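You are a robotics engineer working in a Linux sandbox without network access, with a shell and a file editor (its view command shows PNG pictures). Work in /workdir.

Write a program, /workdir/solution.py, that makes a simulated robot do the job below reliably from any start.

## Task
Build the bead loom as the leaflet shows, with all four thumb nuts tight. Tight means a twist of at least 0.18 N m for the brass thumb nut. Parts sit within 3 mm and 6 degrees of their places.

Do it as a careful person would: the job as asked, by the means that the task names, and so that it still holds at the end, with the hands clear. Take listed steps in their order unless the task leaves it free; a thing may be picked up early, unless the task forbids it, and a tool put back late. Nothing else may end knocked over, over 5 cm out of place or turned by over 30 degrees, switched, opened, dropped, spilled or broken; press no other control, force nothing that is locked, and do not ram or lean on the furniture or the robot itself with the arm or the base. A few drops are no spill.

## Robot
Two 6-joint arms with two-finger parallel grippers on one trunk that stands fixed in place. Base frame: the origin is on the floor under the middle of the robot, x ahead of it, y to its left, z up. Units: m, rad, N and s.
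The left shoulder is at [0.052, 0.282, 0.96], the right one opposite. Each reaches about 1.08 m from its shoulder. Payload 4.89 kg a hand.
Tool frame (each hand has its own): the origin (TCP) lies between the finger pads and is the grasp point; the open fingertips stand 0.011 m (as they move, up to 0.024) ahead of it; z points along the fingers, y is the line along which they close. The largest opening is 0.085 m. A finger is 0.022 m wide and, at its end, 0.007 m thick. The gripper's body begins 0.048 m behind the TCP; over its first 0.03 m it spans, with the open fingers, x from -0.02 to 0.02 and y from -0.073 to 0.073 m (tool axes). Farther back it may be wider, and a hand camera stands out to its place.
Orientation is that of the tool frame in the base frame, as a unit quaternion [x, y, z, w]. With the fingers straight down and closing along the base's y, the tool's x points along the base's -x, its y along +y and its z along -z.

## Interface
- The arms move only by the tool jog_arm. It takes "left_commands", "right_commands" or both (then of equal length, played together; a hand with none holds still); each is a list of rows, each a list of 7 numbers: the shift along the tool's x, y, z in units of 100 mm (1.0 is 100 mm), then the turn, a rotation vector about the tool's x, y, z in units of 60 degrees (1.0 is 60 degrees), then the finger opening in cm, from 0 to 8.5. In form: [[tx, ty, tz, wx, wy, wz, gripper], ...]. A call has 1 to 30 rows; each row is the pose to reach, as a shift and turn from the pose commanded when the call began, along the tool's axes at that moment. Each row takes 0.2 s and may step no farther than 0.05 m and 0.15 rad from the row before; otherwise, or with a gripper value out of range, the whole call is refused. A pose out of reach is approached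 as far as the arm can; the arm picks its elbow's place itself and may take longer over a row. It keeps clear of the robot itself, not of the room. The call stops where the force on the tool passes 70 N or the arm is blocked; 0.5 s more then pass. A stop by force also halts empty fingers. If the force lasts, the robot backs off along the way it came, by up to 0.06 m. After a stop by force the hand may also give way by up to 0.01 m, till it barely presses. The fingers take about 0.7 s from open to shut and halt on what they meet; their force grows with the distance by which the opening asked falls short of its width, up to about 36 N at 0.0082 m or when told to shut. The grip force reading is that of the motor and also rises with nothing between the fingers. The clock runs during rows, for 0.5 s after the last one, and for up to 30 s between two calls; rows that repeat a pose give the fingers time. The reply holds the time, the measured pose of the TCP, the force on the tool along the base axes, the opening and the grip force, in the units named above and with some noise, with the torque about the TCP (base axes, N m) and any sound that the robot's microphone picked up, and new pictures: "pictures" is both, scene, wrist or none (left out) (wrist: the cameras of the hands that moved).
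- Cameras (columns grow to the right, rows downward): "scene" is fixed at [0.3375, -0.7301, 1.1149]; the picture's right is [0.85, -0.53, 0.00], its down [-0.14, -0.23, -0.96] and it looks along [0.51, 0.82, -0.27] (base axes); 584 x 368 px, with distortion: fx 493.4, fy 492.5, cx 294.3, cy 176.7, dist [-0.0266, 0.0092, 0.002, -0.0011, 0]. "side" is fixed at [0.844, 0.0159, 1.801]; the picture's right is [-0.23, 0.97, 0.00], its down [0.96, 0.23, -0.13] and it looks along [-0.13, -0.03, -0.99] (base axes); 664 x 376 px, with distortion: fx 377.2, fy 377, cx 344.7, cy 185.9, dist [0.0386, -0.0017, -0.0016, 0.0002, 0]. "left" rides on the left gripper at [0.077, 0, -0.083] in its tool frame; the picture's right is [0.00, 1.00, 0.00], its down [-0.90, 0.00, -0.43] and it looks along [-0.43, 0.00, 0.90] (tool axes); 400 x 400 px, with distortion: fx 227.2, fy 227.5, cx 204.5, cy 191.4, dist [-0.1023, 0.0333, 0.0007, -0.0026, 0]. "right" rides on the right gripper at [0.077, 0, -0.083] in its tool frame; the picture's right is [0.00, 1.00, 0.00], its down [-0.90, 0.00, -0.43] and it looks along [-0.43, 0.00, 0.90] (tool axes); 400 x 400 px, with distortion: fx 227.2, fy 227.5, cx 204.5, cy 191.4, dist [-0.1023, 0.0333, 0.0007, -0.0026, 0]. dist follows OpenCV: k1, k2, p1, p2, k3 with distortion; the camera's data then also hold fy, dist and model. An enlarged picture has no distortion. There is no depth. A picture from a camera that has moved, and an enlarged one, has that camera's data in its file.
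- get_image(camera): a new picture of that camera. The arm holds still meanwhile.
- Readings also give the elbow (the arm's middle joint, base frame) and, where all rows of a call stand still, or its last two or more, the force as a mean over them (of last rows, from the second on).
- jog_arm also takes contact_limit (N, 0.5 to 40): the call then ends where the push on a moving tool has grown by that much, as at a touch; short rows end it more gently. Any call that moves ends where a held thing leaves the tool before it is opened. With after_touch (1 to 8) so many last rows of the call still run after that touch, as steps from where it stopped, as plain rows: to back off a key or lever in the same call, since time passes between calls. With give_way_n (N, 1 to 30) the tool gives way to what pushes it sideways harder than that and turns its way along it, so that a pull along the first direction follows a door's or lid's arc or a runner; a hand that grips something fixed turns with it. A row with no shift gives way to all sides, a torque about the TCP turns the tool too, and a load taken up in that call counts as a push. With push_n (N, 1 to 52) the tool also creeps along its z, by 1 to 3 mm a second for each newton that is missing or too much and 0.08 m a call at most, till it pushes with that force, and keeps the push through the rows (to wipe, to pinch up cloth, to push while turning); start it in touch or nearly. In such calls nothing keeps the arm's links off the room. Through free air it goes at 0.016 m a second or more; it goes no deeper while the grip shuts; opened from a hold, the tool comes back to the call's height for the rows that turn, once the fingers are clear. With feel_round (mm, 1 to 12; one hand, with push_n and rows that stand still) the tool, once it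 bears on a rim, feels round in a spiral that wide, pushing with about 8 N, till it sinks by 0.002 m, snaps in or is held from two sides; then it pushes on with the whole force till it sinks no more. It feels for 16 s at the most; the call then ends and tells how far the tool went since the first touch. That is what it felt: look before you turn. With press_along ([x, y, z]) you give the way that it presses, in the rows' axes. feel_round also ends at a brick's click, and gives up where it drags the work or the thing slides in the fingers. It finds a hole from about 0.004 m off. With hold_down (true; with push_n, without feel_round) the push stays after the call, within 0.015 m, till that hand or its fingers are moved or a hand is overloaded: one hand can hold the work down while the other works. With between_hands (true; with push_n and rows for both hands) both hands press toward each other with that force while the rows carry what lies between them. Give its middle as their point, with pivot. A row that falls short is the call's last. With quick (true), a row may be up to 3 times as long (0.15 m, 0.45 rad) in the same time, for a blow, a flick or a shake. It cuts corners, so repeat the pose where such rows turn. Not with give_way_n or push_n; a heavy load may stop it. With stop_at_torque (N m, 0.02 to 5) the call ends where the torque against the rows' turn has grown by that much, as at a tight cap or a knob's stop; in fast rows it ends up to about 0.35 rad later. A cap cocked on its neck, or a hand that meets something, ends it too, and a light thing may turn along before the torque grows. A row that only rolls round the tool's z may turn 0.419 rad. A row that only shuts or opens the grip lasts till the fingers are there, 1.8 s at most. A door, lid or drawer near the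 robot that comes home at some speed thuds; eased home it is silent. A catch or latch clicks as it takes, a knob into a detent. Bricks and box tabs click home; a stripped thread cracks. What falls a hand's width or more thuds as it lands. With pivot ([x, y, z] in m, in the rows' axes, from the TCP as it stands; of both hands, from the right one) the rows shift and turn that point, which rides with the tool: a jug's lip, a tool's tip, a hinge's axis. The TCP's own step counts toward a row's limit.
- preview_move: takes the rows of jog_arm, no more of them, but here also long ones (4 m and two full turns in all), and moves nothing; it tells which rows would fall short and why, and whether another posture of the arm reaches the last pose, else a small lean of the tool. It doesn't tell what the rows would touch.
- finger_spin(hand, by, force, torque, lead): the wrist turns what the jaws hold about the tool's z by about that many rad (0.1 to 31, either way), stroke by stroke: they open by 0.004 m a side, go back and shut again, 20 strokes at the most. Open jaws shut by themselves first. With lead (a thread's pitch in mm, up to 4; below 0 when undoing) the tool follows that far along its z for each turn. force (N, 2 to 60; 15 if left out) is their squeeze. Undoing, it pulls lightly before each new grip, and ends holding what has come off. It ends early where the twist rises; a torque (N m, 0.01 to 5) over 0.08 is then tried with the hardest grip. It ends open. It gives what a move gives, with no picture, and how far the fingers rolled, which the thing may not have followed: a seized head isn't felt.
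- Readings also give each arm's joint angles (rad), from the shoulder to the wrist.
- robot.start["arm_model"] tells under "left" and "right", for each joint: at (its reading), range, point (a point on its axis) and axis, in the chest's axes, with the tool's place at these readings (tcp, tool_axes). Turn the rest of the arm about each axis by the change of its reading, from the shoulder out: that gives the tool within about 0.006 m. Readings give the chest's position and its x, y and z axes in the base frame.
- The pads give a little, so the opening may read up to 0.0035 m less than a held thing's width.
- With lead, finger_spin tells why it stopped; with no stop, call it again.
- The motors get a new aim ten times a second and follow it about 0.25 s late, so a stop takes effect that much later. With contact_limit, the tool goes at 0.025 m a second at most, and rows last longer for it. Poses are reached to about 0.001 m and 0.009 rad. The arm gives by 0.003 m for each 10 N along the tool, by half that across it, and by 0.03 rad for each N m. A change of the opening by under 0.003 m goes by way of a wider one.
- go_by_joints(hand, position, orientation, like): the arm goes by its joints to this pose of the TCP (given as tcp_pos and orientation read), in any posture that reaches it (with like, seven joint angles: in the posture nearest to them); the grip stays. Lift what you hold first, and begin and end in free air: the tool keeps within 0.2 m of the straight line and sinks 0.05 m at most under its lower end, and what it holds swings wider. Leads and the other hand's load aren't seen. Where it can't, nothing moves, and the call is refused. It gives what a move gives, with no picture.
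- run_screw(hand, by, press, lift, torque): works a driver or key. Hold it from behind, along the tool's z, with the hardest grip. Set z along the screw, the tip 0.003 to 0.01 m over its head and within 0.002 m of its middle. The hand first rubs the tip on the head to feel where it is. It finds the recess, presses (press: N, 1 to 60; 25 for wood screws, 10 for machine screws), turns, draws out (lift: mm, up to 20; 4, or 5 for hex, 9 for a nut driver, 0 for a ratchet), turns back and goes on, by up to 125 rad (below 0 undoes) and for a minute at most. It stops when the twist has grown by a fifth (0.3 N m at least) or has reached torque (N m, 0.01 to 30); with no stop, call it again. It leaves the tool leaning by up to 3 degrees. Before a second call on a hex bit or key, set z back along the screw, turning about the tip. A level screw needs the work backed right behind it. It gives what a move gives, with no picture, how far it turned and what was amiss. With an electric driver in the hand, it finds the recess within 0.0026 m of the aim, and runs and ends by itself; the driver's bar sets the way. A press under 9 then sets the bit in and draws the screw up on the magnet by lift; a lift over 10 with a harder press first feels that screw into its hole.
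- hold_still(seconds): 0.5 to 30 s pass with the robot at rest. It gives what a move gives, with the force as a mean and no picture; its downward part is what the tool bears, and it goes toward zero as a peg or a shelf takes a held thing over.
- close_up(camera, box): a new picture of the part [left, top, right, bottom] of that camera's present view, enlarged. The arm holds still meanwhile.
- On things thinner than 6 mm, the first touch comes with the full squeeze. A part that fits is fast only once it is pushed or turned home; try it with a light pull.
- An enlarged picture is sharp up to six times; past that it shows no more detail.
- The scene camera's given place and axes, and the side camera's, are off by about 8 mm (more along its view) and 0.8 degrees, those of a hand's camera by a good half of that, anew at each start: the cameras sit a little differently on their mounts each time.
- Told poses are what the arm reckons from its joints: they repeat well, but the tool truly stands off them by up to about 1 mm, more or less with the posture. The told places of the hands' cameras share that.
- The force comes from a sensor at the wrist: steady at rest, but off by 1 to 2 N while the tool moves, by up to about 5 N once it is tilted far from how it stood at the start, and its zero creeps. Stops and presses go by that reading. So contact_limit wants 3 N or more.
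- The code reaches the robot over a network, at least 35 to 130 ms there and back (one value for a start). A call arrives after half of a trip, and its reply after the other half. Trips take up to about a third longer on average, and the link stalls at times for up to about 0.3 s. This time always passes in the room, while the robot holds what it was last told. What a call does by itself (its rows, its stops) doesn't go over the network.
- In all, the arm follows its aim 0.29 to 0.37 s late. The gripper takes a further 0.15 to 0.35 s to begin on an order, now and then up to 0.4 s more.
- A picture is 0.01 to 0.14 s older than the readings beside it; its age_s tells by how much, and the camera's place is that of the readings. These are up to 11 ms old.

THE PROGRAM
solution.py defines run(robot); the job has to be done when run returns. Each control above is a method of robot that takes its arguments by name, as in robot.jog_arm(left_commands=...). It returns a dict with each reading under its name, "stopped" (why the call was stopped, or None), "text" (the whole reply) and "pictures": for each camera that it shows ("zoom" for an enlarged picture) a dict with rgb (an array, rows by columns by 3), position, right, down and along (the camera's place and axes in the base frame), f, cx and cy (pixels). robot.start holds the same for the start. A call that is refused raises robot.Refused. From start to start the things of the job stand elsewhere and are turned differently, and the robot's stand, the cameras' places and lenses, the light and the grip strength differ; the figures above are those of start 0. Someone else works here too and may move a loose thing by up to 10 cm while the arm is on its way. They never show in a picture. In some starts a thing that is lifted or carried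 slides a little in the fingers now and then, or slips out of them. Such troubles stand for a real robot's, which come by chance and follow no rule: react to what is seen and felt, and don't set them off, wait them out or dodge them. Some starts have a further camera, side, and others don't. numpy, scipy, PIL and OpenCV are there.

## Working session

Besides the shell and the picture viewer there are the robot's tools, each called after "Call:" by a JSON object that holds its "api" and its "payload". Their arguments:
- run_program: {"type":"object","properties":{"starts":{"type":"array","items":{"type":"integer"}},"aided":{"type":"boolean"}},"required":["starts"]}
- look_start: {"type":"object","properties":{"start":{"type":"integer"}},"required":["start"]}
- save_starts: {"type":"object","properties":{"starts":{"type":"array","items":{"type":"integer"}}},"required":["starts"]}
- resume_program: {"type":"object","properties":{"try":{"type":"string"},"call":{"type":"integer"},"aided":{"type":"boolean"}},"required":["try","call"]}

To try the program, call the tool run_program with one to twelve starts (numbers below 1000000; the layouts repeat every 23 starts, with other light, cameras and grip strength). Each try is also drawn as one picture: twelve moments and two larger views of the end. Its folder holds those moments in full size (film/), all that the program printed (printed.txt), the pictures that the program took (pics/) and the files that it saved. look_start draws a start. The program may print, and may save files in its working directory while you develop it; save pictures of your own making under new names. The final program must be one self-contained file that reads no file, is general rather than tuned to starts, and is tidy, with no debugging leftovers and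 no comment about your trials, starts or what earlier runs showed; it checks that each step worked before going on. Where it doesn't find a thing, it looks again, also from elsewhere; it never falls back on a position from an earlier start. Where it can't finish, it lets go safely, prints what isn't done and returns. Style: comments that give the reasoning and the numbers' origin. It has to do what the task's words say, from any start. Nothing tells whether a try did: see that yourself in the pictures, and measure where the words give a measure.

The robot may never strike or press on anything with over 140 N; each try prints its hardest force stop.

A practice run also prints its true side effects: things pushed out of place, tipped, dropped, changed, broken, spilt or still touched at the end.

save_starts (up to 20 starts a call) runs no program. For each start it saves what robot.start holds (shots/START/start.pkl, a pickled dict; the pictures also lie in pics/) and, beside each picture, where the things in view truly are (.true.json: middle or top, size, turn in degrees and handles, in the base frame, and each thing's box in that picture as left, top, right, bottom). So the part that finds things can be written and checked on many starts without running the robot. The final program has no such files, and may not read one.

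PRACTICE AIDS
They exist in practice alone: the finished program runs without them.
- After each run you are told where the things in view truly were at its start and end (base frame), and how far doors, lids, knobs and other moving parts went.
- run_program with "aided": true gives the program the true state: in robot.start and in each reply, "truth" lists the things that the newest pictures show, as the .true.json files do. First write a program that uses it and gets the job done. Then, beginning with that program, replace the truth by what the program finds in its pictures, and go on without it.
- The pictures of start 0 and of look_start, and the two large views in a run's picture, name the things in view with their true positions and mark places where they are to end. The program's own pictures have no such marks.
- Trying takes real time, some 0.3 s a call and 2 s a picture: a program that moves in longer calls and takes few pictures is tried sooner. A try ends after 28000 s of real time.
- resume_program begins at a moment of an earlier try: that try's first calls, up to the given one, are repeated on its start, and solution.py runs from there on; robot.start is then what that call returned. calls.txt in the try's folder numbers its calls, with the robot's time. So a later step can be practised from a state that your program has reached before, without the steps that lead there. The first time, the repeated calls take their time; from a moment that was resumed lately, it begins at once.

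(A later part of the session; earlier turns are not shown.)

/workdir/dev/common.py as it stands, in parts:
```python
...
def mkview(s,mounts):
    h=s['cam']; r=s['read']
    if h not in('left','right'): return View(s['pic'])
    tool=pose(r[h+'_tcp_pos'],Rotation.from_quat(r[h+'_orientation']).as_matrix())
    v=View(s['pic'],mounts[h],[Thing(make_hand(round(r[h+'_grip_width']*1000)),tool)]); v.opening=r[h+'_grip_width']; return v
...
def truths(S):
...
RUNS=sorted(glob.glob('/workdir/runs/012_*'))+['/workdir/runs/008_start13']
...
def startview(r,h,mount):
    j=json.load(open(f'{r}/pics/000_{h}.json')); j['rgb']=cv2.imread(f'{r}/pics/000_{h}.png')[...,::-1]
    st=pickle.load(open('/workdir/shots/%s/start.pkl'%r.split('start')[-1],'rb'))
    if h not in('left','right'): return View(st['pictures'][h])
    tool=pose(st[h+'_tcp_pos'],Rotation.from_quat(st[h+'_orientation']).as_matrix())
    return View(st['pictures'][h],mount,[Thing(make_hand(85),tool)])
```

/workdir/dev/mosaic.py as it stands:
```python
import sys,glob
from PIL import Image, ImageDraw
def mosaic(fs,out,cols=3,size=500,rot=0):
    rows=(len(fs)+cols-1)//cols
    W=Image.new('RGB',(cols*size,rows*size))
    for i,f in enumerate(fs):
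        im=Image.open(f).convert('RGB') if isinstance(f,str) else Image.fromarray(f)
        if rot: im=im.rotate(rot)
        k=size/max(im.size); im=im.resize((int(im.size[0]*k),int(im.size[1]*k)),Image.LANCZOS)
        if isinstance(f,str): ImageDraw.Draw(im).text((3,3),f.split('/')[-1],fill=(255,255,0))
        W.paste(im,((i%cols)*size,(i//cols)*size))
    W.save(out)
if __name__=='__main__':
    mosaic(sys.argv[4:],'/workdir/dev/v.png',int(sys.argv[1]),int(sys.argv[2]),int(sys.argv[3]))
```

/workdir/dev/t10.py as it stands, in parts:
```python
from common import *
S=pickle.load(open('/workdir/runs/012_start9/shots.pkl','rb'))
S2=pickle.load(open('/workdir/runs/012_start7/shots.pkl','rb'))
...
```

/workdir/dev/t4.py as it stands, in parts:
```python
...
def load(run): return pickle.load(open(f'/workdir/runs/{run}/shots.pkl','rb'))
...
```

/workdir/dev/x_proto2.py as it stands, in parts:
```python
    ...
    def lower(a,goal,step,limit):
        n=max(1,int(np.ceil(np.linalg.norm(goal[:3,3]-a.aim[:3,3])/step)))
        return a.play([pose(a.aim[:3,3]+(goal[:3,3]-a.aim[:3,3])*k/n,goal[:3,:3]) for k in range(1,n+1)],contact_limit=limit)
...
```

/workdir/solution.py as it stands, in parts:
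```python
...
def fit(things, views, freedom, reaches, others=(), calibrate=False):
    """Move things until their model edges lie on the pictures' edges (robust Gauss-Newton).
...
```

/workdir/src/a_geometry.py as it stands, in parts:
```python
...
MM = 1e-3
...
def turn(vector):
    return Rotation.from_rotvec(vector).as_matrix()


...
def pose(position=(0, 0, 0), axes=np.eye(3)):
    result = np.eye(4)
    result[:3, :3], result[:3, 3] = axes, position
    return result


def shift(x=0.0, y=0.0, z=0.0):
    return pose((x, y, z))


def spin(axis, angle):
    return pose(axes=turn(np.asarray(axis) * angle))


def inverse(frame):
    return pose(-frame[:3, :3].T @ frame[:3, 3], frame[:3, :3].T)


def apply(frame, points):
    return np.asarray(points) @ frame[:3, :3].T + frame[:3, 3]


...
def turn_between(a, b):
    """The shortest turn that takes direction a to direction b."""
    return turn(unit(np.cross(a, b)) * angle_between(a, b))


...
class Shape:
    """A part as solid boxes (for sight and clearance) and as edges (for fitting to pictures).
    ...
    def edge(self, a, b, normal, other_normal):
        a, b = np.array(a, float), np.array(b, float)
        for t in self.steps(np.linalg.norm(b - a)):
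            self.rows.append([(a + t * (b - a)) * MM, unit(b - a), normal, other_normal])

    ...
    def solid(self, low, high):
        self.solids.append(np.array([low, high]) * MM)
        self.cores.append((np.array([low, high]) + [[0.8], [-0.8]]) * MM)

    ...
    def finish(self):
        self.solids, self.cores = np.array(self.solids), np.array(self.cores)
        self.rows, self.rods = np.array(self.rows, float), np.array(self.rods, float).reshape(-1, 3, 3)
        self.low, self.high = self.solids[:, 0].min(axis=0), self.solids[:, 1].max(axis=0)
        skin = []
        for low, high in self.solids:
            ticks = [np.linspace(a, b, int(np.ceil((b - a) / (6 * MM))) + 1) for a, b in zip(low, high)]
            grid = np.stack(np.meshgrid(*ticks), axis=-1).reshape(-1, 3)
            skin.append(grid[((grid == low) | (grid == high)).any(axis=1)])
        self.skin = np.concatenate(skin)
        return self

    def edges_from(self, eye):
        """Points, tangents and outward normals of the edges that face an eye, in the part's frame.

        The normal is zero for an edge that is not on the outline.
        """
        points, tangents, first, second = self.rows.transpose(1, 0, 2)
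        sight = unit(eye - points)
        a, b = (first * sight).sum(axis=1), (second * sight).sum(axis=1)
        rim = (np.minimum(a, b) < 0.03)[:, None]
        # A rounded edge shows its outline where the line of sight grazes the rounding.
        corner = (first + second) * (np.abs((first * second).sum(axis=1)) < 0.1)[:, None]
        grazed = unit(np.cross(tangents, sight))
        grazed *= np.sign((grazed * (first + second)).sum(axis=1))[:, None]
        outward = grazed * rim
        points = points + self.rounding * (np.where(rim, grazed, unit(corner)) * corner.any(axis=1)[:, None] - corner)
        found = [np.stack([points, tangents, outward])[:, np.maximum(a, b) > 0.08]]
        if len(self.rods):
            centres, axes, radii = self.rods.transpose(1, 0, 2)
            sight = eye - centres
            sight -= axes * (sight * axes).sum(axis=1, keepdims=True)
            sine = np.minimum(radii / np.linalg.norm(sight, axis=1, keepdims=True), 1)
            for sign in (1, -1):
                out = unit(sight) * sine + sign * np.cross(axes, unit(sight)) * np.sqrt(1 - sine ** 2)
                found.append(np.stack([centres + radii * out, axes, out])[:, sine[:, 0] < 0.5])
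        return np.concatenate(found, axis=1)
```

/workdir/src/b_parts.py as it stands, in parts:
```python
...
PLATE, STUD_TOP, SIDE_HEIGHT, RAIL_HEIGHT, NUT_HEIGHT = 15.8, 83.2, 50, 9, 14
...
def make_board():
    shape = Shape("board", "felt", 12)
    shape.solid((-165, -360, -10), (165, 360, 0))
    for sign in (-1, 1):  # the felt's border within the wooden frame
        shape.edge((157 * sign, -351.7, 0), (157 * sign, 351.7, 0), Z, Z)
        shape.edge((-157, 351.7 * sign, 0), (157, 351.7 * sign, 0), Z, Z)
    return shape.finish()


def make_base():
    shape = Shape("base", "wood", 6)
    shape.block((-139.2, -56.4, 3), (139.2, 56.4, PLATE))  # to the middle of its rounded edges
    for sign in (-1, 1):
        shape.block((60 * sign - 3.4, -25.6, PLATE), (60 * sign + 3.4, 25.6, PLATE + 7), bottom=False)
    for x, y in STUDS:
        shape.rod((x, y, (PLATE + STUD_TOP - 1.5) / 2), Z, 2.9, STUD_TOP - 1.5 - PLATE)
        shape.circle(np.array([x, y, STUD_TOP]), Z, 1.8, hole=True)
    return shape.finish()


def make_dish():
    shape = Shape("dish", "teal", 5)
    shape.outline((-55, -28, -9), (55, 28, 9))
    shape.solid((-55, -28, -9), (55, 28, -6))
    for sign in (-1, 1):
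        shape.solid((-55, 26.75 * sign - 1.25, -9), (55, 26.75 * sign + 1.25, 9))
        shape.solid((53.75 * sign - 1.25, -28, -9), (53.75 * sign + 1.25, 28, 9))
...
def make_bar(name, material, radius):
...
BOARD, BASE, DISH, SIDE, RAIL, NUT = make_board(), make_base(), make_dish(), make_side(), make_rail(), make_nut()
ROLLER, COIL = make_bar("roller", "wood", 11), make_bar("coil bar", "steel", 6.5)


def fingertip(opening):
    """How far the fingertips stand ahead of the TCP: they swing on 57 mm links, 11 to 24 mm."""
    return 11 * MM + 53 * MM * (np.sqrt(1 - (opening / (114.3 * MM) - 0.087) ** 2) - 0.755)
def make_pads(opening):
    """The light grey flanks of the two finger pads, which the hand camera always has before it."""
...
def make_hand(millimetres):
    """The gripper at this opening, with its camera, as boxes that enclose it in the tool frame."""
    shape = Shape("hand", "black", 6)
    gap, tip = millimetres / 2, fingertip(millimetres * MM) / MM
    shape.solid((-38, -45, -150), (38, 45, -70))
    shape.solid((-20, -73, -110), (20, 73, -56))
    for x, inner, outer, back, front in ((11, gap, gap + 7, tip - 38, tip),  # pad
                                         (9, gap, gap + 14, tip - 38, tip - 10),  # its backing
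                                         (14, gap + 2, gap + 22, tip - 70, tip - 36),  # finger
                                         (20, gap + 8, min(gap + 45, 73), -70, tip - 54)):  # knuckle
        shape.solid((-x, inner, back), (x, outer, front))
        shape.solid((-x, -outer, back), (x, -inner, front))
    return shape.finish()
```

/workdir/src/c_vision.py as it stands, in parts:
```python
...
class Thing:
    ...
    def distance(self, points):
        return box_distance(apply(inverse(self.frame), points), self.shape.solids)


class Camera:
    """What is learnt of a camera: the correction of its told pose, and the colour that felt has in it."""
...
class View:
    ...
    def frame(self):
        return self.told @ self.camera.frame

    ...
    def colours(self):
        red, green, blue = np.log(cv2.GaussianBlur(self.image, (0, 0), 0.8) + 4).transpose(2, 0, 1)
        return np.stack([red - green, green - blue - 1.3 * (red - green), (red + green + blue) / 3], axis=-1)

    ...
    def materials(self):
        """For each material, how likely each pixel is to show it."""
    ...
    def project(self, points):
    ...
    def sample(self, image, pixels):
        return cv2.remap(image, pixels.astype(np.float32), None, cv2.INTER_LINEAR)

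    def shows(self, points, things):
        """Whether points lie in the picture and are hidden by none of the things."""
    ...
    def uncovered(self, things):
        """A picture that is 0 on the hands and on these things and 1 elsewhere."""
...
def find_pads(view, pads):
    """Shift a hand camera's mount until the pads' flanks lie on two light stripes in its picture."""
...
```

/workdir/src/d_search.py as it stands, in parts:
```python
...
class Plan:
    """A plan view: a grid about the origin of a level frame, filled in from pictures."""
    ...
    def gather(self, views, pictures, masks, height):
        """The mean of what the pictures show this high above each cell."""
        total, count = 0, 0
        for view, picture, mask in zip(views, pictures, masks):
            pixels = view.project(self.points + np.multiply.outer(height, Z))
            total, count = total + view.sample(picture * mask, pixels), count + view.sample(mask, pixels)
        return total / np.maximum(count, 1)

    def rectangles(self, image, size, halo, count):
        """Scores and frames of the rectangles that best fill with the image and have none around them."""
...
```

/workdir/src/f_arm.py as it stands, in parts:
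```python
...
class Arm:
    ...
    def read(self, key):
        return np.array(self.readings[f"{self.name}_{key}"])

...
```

View /workdir/dev/v.png

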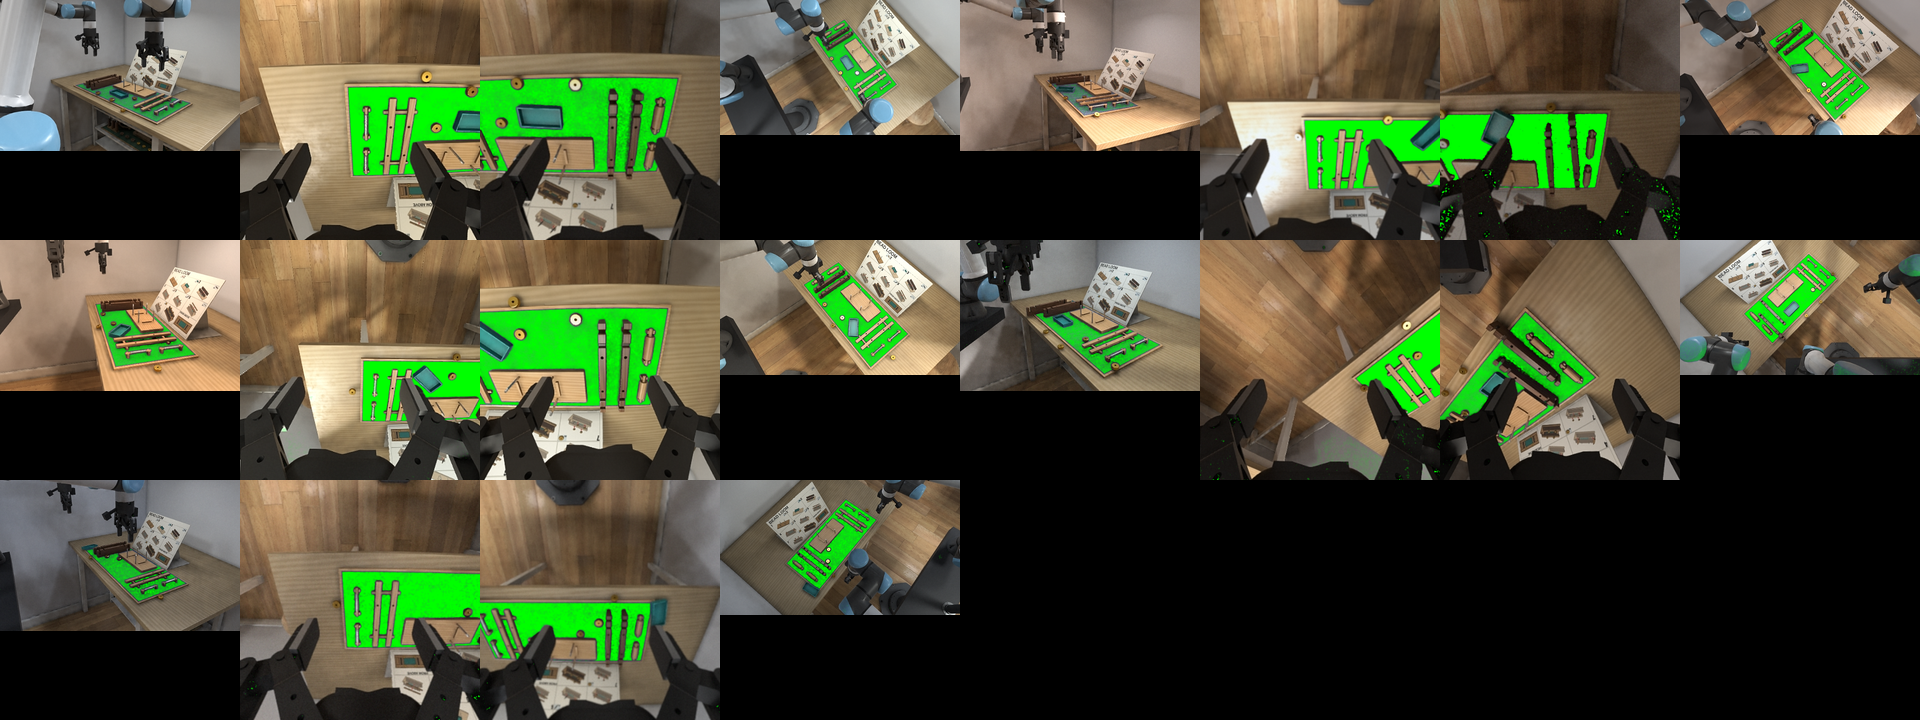

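```bash
cd /workdir/dev; python3 - <<'E'
s=open('common.py').read()
s+='''
def calibrated(r):
    S=pickle.load(open(r+'/shots.pkl','rb'))
    board,T=truths(S); cams={h:Camera() for h in('left','right')}
    V=[mkview(s,cams) for s in S]
    for h in cams:
        W=[v for v in V if v.camera is cams[h]]
        if not W: continue
        v0=startview(r,h,cams[h]); pads=(v0,Thing(make_pads(0.085),v0.hands[0].frame))
        find_pads(*pads); b=Thing(BOARD,board.frame)
        fit([b],W,[0.01,0.01,0.01,1e-4,1e-4,0.02],[10,6,3,2],pads=pads)
        cams[h].felt=np.median(np.concatenate([v.colours[v.blueness>np.percentile(v.blueness,90)-0.1] for v in W]),axis=0)
    return V,b,T,S
'''
open('common.py','w').write(s)
E
cat > t13.py <<'E'
from common import *
V,b,T,S=calibrated('/workdir/runs/012_start9')
ims=[]
for y0,h in((0.29,0.012),(-0.25,0.012)):
  for k in ((0,2) if y0>0 else (5,7)):
    plan=Plan(b.frame@shift(0,y0,h),(0.17,0.11),0.0004)
    im=V[k].sample(V[k].rgb,V[k].project(plan.points)).copy()
    for x in range(-160,161,20):
        cv2.line(im,(int((x+170)/0.4),0),(int((x+170)/0.4),12),(255,255,0),1); cv2.putText(im,str(x),(int((x+170)/0.4)-10,26),0,0.4,(255,255,0))
    for y in range(-100,101,20):
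        cv2.line(im,(0,int((y+110)/0.4)),(12,int((y+110)/0.4)),(255,255,0),1); cv2.putText(im,str(round(y+y0*1000)),(14,int((y+110)/0.4)+4),0,0.4,(255,255,0))
    ims.append(im)
cv2.imwrite('v.png',np.vstack([np.hstack(ims[:2]),np.hstack(ims[2:])])[...,::-1])
E
python3 t13.py; ls /workdir/runs/009_start18 /workdir/runs/009_start18/film
```

```text
/workdir/runs/009_start18:
calls.txt
film
film.png
log.txt
pics
printed.txt
shots.pkl
solution.py

/workdir/runs/009_start18/film:
00_0s.png
01_18s.png
02_33s.png
03_53s.png
04_71s.png
05_91s.png
06_102s.png
07_125s.png
08_152s.png
09_182s.png
10_207s.png
11_238s.png
```

View /workdir/dev/v.png

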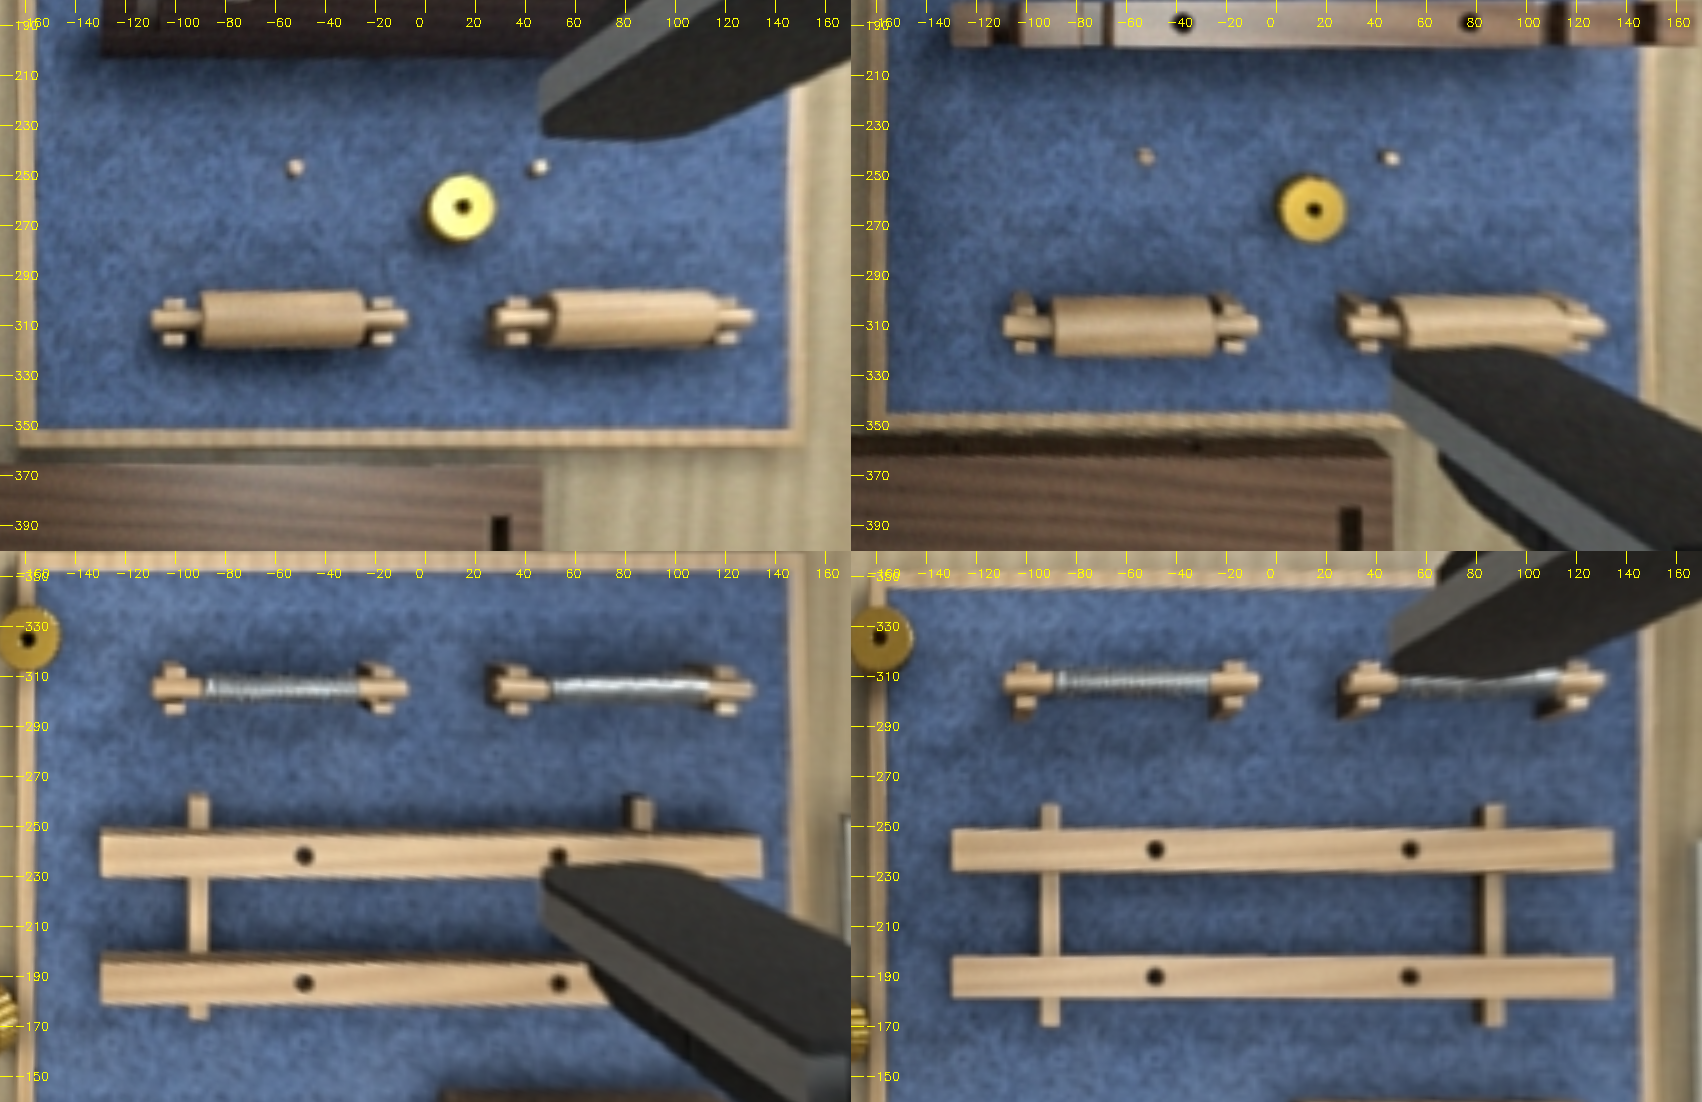

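```bash
cd /workdir; python3 - <<'E'
p='src/a_geometry.py'; s=open(p).read()
a=s.index("        skin = []\n"); b=s.index("    def edges_from")
s=s[:a]+'''        return self

    @cached_property
    def skin(self):
        """Points on the surface, at most 6 mm apart."""
        faces = []
        for low, high in self.solids:
            ticks = [np.linspace(a, b, int(np.ceil((b - a) / (6 * MM))) + 1) for a, b in zip(low, high)]
            grid = np.stack(np.meshgrid(*ticks), axis=-1).reshape(-1, 3)
            faces.append(grid[((grid == low) | (grid == high)).any(axis=1)])
        return np.concatenate(faces)

'''+s[b:]
open(p,'w').write(s)
p='src/b_parts.py'; s=open(p).read()
s=s.replace('''        shape.edge((-157, 351.7 * sign, 0), (157, 351.7 * sign, 0), Z, Z)
    return shape.finish()
''','''        shape.edge((-157, 351.7 * sign, 0), (157, 351.7 * sign, 0), Z, Z)
    return shape.finish()


def make_racks():
    """What is fixed on the board: battens for the rails, pegs for the sides and cradles for the bars."""
    shape = Shape("racks", "wood", 6)
    for sign in (-1, 1):
        shape.solid((90 * sign - 4, -261, 0), (90 * sign + 4, -169, 7.5))
        for y in (190, 245):
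            shape.solid((50 * sign - 3, y - 3, 0), (50 * sign + 3, y + 3, 7))
        for x, y in itertools.product((-60, 75), (-306, 309)):
            shape.solid((x + 40 * sign - 4, y - 10, 0), (x + 40 * sign + 4, y + 10, 17))
    return shape.finish()


def make_slab(name, low, high):
    shape = Shape(name, "table", 6)
    shape.solid(low, high)
    return shape.finish()
''')
s=s.replace('''make_bar("coil bar", "steel", 6.5)
''','''make_bar("coil bar", "steel", 6.5)
RACKS = make_racks()
TABLE = make_slab("table", (-300, -700, -60), (500, 700, -10))
LEAFLET = make_slab("leaflet", (0, -300, 0), (60, 300, 400))
''')
s=s.replace('''    shape.solid((-20, -73, -110), (20, 73, -56))
''','''    shape.solid((-20, -73, -110), (20, 73, -56))
    shape.solid((55, -25, -112), (100, 25, -70))
''')
open(p,'w').write(s)
E
cat >> src/d_search.py <<'E'


def ground(board, points):
    """Height above the felt of what lies under points: the board, or the table 10 mm lower."""
    inside = (np.abs(apply(inverse(board.frame), points)[..., :2]) < BOARD.high[:2]).all(axis=-1)
    return np.where(inside, 0.0, TABLE.high[2])


# How a part can lie: its roll about its length, the outline and the height of its top, the height of its
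# origin (mm; for rails and bars midway between lying in the rack and lying on the felt).
STANCES = {
    BASE: [(0, (280, 114), PLATE, 0)],
    SIDE: [(0, (260, 16), 48, 25), (np.pi / 2, (260, 50), 16, 8)],
    DISH: [(0, (110, 56), 12, 9)],
    RAIL: [(0, (260, 16), 14, 9)],
    ROLLER: [(0, (60, 22), 15, 14)],
    COIL: [(0, (60, 13), 13, 12)],
    NUT: [(0, (23, 23), 11, 7)],
}
LEVEL = np.array([1, 1, 1, 0, 0, 1])


def tilt(thing):
    """The angle by which a part's own upward axis, or a bar's length, is out of true."""
    if thing.shape in (ROLLER, COIL):
        return abs(np.arcsin(thing.frame[2, 0]))
    return float(np.arccos(np.clip(abs(thing.frame[2, 2]) if thing.shape in (NUT, RAIL) else thing.frame[2, 2], -1, 1)))


def stands_out(thing, views, others):
    """By how much the part's material is likelier just inside its outline than just outside."""
    inner, outer = [], []
    for view in views:
        points, _, outward = thing.shape.edges_from(apply(inverse(thing.frame), view.eye))
        world = apply(thing.frame, points)
        seen = outward.any(axis=1) & view.shows(world, [thing, *view.hands, *others])
        if seen.any():
            step = outward[seen] @ thing.frame[:3, :3].T
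            pixels = view.project(np.stack([world[seen] - 2.5 * MM * step, world[seen] + 4 * MM * step]))
            values = view.sample(view.materials[thing.shape.material], pixels)
            inner.append(values[0])
            outer.append(values[1])
    return float(np.concatenate(inner).mean() - 0.5 * np.concatenate(outer).mean()) if inner else 0.0


def refine(thing, views, others, rough=False):
    """The best fit near a guess: level, or tilted where that suits the pictures clearly better."""
    shape, span = thing.shape, thing.shape.high[0]
    views = [view for view in views if view.shows(apply(thing.frame, np.outer((-0.7, 0, 0.7), span * X)), []).any()]
    if not views:
        return Thing(shape, thing.frame)
    size = np.median([view.focal[0] / np.linalg.norm(view.eye - thing.position) for view in views])
    reaches = np.maximum(np.array((7, 4, 2, 1) if rough else (4, 2, 1)) * MM * size, 1.5)
    freedom = np.array([8 * MM, 8 * MM, 8 * MM, 0.2, 0.2, 0.1])

    def attempt(axes, free):
        trial = Thing(shape, pose(thing.position, axes))
        fit([trial], views, freedom * free, reaches, others)
        return trial

    axes = thing.frame[:3, :3]
    upward = max((*axes.T[1:], *-axes.T[1:]), key=lambda axis: axis[2]) if shape is not NUT else axes[:, 2]
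    level = turn_between(upward * np.sign(upward[2]), Z) @ axes
    trials = [attempt(level, LEVEL), attempt(axes, 1)]
    if shape is NUT and rough and trials[0].support < 0.8:
        trials += [attempt(turn(angle * (turn(way * Z) @ X)), 1)
                   for angle in (0.45, 0.95) for way in np.arange(6) * np.pi / 3 + angle]
    return max(trials, key=lambda trial: trial.support + 0.04 * (trial is trials[0]))


def search(shape, count, views, plan, board, others):
    """Up to `count` parts of one shape, besides the other things, in the area of a plan view."""
    pictures = [view.materials[shape.material] for view in views]
    masks = [view.uncovered([other for other in others if other.shape in STANCES]) for view in views]
    floor, guesses = ground(board, plan.points), []
    for roll, size, top, height in STANCES[shape]:
        image = plan.gather(views, pictures, masks, floor + top * MM)
        for score, frame in plan.rectangles(image, np.array(size) * MM, 12 * MM, count + 2):
            frame = shift(z=ground(board, frame[:3, 3]) + height * MM) @ frame
            guesses += [(score, Thing(shape, frame @ spin(X, roll * sign))) for sign in ((1, -1) if roll else (1,))]
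    best = max(score for score, _ in guesses)
    rated = []
    for score, guess in guesses:
        if score > max(0.05, 0.2 * best):
            thing = refine(guess, views, others, rough=True)
            rated.append((thing.support * stands_out(thing, views, others), thing))
            thing.info = (score, rated[-1][0])
    found = []
    for rating, thing in sorted(rated, key=lambda pair: -pair[0]):
        inside = np.min([other.distance(apply(thing.frame, shape.cores.mean(axis=1))) for other in others + found], 0)
        if inside.min() > 0:
            found.append(thing)
    return found
E
cd dev; cat > t14.py <<'E'
from common import *
for r in (RUNS if len(sys.argv)<2 else [x for x in RUNS if x.split('start')[-1] in sys.argv[1:]]):
    V,b,T,S=calibrated(r); print(r[-8:])
    plan=Plan(b.frame@shift(-0.02,0,0),(0.22,0.55),0.003)
    known=[b,Thing(RACKS,b.frame)]
    for sh,n in((BASE,1),(SIDE,2),(DISH,1),(RAIL,2),(ROLLER,2),(COIL,2),(NUT,4)):
        t0=time.time(); F=search(sh,n,V,plan,b,known); known+=F[:n]
        out=[]
        for k,f in enumerate(F):
            t=min((t for t in T if t.shape is sh),key=lambda t:np.linalg.norm(t.position-f.position))
            e=(f.position-t.position)*1000
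            out.append(('' if k<n else '  X')+'[%.2f s%.2f r%.2f e%s t%.0f/%d]'%(f.info[0],f.support,f.info[1],'%.1f,%.1f'%(np.hypot(*e[:2]),e[2]),np.degrees(tilt(f)),t.tilt))
        print('  ',sh.name[:6],'%.1fs'%(time.time()-t0),*out)
E
python3 t14.py
```

```text
2_start1
   base 0.7s [0.78 s0.00 r0.00 e1.4,0.0 t0/0]   X[0.29 s0.00 r0.00 e154.0,0.0 t0/0]   X[0.27 s0.00 r0.00 e394.8,-10.0 t0/0]
   side 0.8s [0.70 s0.00 r0.00 e1.4,0.0 t0/0] [0.44 s0.00 r0.00 e1.4,0.0 t0/0]   X[0.25 s0.00 r0.00 e149.5,-27.0 t90/0]
   dish 0.2s [0.64 s0.00 r0.00 e1.4,0.0 t0/0]   X[0.15 s0.00 r0.00 e65.7,0.0 t0/0]
   rail 0.3s [0.70 s0.00 r0.00 e0.0,-3.0 t0/0] [0.64 s0.00 r0.00 e1.0,-3.0 t0/0]   X[0.38 s0.00 r0.00 e208.6,-3.0 t0/0]   X[0.36 s0.00 r0.00 e159.3,-3.0 t0/0]
   roller 0.1s [0.58 s0.00 r0.00 e842.8,-12.0 t0/0] [0.38 s0.00 r0.00 e800.4,-12.0 t0/0]   X[0.36 s0.00 r0.00 e736.8,-12.0 t0/0]
   coil b 0.2s [0.82 s0.00 r0.00 e220.5,-14.0 t0/0]
   nut 0.5s [0.82 s0.00 r0.00 e1.0,0.0 t0/0] [0.82 s0.00 r0.00 e1.0,0.0 t0/0] [0.70 s0.00 r0.00 e3.6,0.0 t0/0] [0.61 s0.00 r0.00 e1.4,0.0 t0/0]
_start11
   base 0.7s [0.82 s0.00 r0.00 e1.4,0.0 t0/0]   X[0.29 s0.00 r0.00 e154.1,0.0 t0/0]   X[0.29 s0.00 r0.00 e483.0,-10.0 t0/0]
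   side 0.8s [0.67 s0.00 r0.00 e1.0,0.0 t0/0] [0.49 s0.00 r0.00 e2.2,0.0 t0/0]   X[0.26 s0.00 r0.00 e218.0,-27.0 t90/0]
   dish 0.2s [0.63 s0.00 r0.00 e5.1,0.0 t0/0]   X[0.16 s0.00 r0.00 e63.8,0.0 t0/0]   X[0.16 s0.00 r0.00 e47.3,0.0 t0/0]
   rail 0.3s [0.76 s0.00 r0.00 e0.0,-3.0 t0/0] [0.71 s0.00 r0.00 e1.0,-3.0 t0/0]   X[0.53 s0.00 r0.00 e501.0,-3.0 t0/0]   X[0.47 s0.00 r0.00 e295.3,-13.0 t0/0]
   roller 0.1s [0.63 s0.00 r0.00 e9.2,-2.0 t0/0] [0.55 s0.00 r0.00 e848.2,-12.0 t0/0]   X[0.40 s0.00 r0.00 e782.9,-12.0 t0/0]
   coil b 0.2s [0.68 s0.00 r0.00 e7.2,-4.0 t0/0] [0.61 s0.00 r0.00 e845.1,-14.0 t0/0]   X[0.53 s0.00 r0.00 e447.4,-14.0 t0/0]
   nut 0.6s [0.85 s0.00 r0.00 e1.0,-2.0 t0/23] [0.77 s0.00 r0.00 e2.0,-4.0 t0/51] [0.76 s0.00 r0.00 e1.0,0.0 t0/0] [0.72 s0.00 r0.00 e2.2,0.0 t0/0]   X[0.19 s0.00 r0.00 e257.9,-2.0 t0/23]   X[0.18 s0.00 r0.00 e188.4,-2.0 t0/23]
_start17
   base 0.7s [0.93 s0.00 r0.00 e1.4,0.0 t0/0]   X[0.35 s0.00 r0.00 e154.0,0.0 t0/0]   X[0.33 s0.00 r0.00 e479.9,-10.0 t0/0]
   side 0.9s [0.64 s0.00 r0.00 e1.0,0.0 t0/0] [0.57 s0.00 r0.00 e3.0,0.0 t0/0]   X[0.37 s0.00 r0.00 e8.5,-17.0 t90/0]   X[0.20 s0.00 r0.00 e141.0,-17.0 t90/0]   X[0.19 s0.00 r0.00 e225.3,-27.0 t90/0]
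   dish 0.2s [0.16 s0.00 r0.00 e40.2,-6.0 t0/11]
   rail 0.3s [0.83 s0.00 r0.00 e1.0,-3.0 t0/0] [0.76 s0.00 r0.00 e0.0,-3.0 t0/0]   X[0.59 s0.00 r0.00 e501.0,-3.0 t0/0]   X[0.49 s0.00 r0.00 e293.5,-13.0 t0/0]
   roller 0.2s [0.73 s0.00 r0.00 e6.3,-2.0 t0/0] [0.52 s0.00 r0.00 e845.9,-12.0 t0/0]   X[0.39 s0.00 r0.00 e720.6,-12.0 t0/0]
   coil b 0.2s [0.73 s0.00 r0.00 e7.2,-4.0 t0/0] [0.62 s0.00 r0.00 e534.6,-14.0 t0/0]   X[0.55 s0.00 r0.00 e845.1,-14.0 t0/0]
   nut 0.5s [0.86 s0.00 r0.00 e2.2,0.0 t0/0] [0.85 s0.00 r0.00 e1.4,0.0 t0/0] [0.81 s0.00 r0.00 e2.2,-4.0 t0/54] [0.79 s0.00 r0.00 e2.8,0.0 t0/0]
2_start2
   base 0.7s [0.87 s0.00 r0.00 e1.0,0.0 t0/0]   X[0.31 s0.00 r0.00 e154.0,0.0 t0/0]   X[0.26 s0.00 r0.00 e152.0,0.0 t0/0]
   side 0.8s [0.61 s0.00 r0.00 e0.8,0.0 t0/0] [0.39 s0.00 r0.00 e1.6,0.0 t0/0]   X[0.23 s0.00 r0.00 e206.7,-10.0 t0/0]   X[0.25 s0.00 r0.00 e223.6,-27.0 t90/0]
   dish 0.2s [0.71 s0.00 r0.00 e4.0,0.0 t0/0]   X[0.16 s0.00 r0.00 e73.0,0.0 t0/0]
   rail 0.3s [0.75 s0.00 r0.00 e3.3,-3.0 t0/0] [0.74 s0.00 r0.00 e3.0,-3.0 t0/0]   X[0.43 s0.00 r0.00 e501.3,-3.0 t0/0]   X[0.41 s0.00 r0.00 e279.7,-13.0 t0/0]
   roller 0.1s [0.57 s0.00 r0.00 e853.6,-12.0 t0/0] [0.47 s0.00 r0.00 e15.1,-2.0 t0/0]   X[0.43 s0.00 r0.00 e788.9,-12.0 t0/0]
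   coil b 0.2s [0.60 s0.00 r0.00 e845.4,-14.0 t0/0] [0.57 s0.00 r0.00 e567.1,-14.0 t0/0]   X[0.55 s0.00 r0.00 e7.1,-4.0 t0/0]
   nut 0.5s [0.83 s0.00 r0.00 e3.3,0.0 t0/0] [0.82 s0.00 r0.00 e1.6,0.0 t0/0] [0.80 s0.00 r0.00 e3.2,0.0 t0/0] [0.74 s0.00 r0.00 e1.8,0.0 t0/0]
2_start5
   base 0.7s [0.93 s0.00 r0.00 e1.4,0.0 t0/0]   X[0.34 s0.00 r0.00 e154.1,0.0 t0/0]   X[0.32 s0.00 r0.00 e386.5,-10.0 t0/0]
   side 0.7s [0.73 s0.00 r0.00 e1.0,0.0 t0/0] [0.34 s0.00 r0.00 e21.3,17.0 t0/90]   X[0.79 s0.00 r0.00 e1.4,0.0 t90/90]
   dish 0.2s
   rail 0.3s [0.85 s0.00 r0.00 e1.0,-3.0 t0/0] [0.80 s0.00 r0.00 e0.0,-3.0 t0/0]   X[0.58 s0.00 r0.00 e501.0,-3.0 t0/0]   X[0.51 s0.00 r0.00 e293.5,-13.0 t0/0]
   roller 0.1s [0.75 s0.00 r0.00 e6.3,-2.0 t0/0] [0.54 s0.00 r0.00 e845.9,-12.0 t0/0]   X[0.46 s0.00 r0.00 e398.2,-12.0 t0/0]
   coil b 0.2s [0.78 s0.00 r0.00 e493.8,-14.0 t0/0] [0.72 s0.00 r0.00 e392.8,-14.0 t0/0]   X[0.72 s0.00 r0.00 e171.1,-14.0 t0/0]
   nut 0.5s [0.81 s0.00 r0.00 e2.2,-2.0 t0/22] [0.80 s0.00 r0.00 e3.2,0.0 t0/0] [0.73 s0.00 r0.00 e2.2,0.0 t0/0] [0.72 s0.00 r0.00 e1.0,0.0 t0/0]
2_start7
   base 0.7s [0.94 s0.00 r0.00 e1.4,0.0 t0/0]   X[0.35 s0.00 r0.00 e154.0,0.0 t0/0]   X[0.31 s0.00 r0.00 e479.9,-10.0 t0/0]
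   side 0.8s [0.64 s0.00 r0.00 e1.0,0.0 t0/0] [0.55 s0.00 r0.00 e3.0,0.0 t0/0]   X[0.34 s0.00 r0.00 e8.5,-17.0 t90/0]
   dish 0.2s [0.64 s0.00 r0.00 e3.0,0.0 t0/0]   X[0.16 s0.00 r0.00 e64.4,0.0 t0/0]   X[0.15 s0.00 r0.00 e53.2,0.0 t0/0]
   rail 0.3s [0.81 s0.00 r0.00 e3.2,-3.0 t0/0] [0.78 s0.00 r0.00 e4.2,-3.0 t0/0]   X[0.60 s0.00 r0.00 e501.0,-3.0 t0/0]   X[0.50 s0.00 r0.00 e293.5,-13.0 t0/0]
   roller 0.1s [0.75 s0.00 r0.00 e9.2,-2.0 t0/0] [0.53 s0.00 r0.00 e845.9,-12.0 t0/0]
   coil b 0.2s [0.63 s0.00 r0.00 e7.2,-4.0 t0/0] [0.58 s0.00 r0.00 e256.6,-14.0 t0/0]   X[0.55 s0.00 r0.00 e845.1,-14.0 t0/0]
   nut 0.5s [0.82 s0.00 r0.00 e1.4,0.0 t0/0] [0.80 s0.00 r0.00 e3.2,0.0 t0/0] [0.77 s0.00 r0.00 e2.2,-5.0 t0/56] [0.72 s0.00 r0.00 e2.2,-5.0 t0/63]
2_start9
   base 0.7s [0.93 s0.00 r0.00 e1.4,0.0 t0/0]   X[0.34 s0.00 r0.00 e154.0,0.0 t0/0]   X[0.30 s0.00 r0.00 e479.9,-10.0 t0/0]
   side 0.7s [0.65 s0.00 r0.00 e2.0,0.0 t0/0] [0.36 s0.00 r0.00 e15.6,17.0 t0/90]   X[0.63 s0.00 r0.00 e2.2,0.0 t90/90]   X[0.29 s0.00 r0.00 e149.2,0.0 t90/90]
   dish 0.2s [0.71 s0.00 r0.00 e3.2,0.0 t0/0]   X[0.15 s0.00 r0.00 e70.2,0.0 t0/0]
   rail 0.3s [0.82 s0.00 r0.00 e3.2,-3.0 t0/0] [0.78 s0.00 r0.00 e3.0,-3.0 t0/0]   X[0.55 s0.00 r0.00 e498.0,-3.0 t0/0]   X[0.47 s0.00 r0.00 e293.5,-13.0 t0/0]
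   roller 0.2s [0.70 s0.00 r0.00 e15.1,-2.0 t0/0] [0.55 s0.00 r0.00 e845.9,-12.0 t0/0]
   coil b 0.2s [0.68 s0.00 r0.00 e461.9,-14.0 t0/0] [0.63 s0.00 r0.00 e7.2,-4.0 t0/0]   X[0.61 s0.00 r0.00 e292.2,-14.0 t0/0]
   nut 0.5s [0.85 s0.00 r0.00 e0.0,0.0 t0/0] [0.84 s0.00 r0.00 e0.0,0.0 t0/0] [0.83 s0.00 r0.00 e1.4,0.0 t0/0] [0.77 s0.00 r0.00 e2.0,-4.0 t0/47]
_start13
   base 0.7s [0.92 s0.00 r0.00 e2.8,0.0 t0/0]   X[0.33 s0.00 r0.00 e155.1,0.0 t0/0]   X[0.29 s0.00 r0.00 e481.6,-10.0 t0/0]
   side 0.8s [0.57 s0.00 r0.00 e5.0,0.0 t0/0] [0.31 s0.00 r0.00 e31.6,17.0 t0/90]   X[0.26 s0.00 r0.00 e482.6,-10.0 t0/0]
   dish 0.2s [0.66 s0.00 r0.00 e2.0,0.0 t0/0]   X[0.20 s0.00 r0.00 e67.3,0.0 t0/0]   X[0.16 s0.00 r0.00 e71.3,0.0 t0/0]
   rail 0.3s [0.80 s0.00 r0.00 e3.2,-3.0 t0/0] [0.71 s0.00 r0.00 e3.0,-3.0 t0/0]   X[0.49 s0.00 r0.00 e293.5,-13.0 t0/0]   X[0.49 s0.00 r0.00 e498.0,-3.0 t0/0]
   roller 0.1s [0.72 s0.00 r0.00 e15.1,-2.0 t0/0] [0.54 s0.00 r0.00 e845.9,-12.0 t0/0]
   coil b 0.2s [0.63 s0.00 r0.00 e7.2,-4.0 t0/0] [0.62 s0.00 r0.00 e476.4,-14.0 t0/0]   X[0.56 s0.00 r0.00 e845.1,-14.0 t0/0]
   nut 0.5s [0.85 s0.00 r0.00 e1.0,0.0 t0/0] [0.82 s0.00 r0.00 e1.0,0.0 t0/0] [0.78 s0.00 r0.00 e2.2,0.0 t0/0] [0.69 s0.00 r0.00 e1.0,0.0 t0/0]
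```

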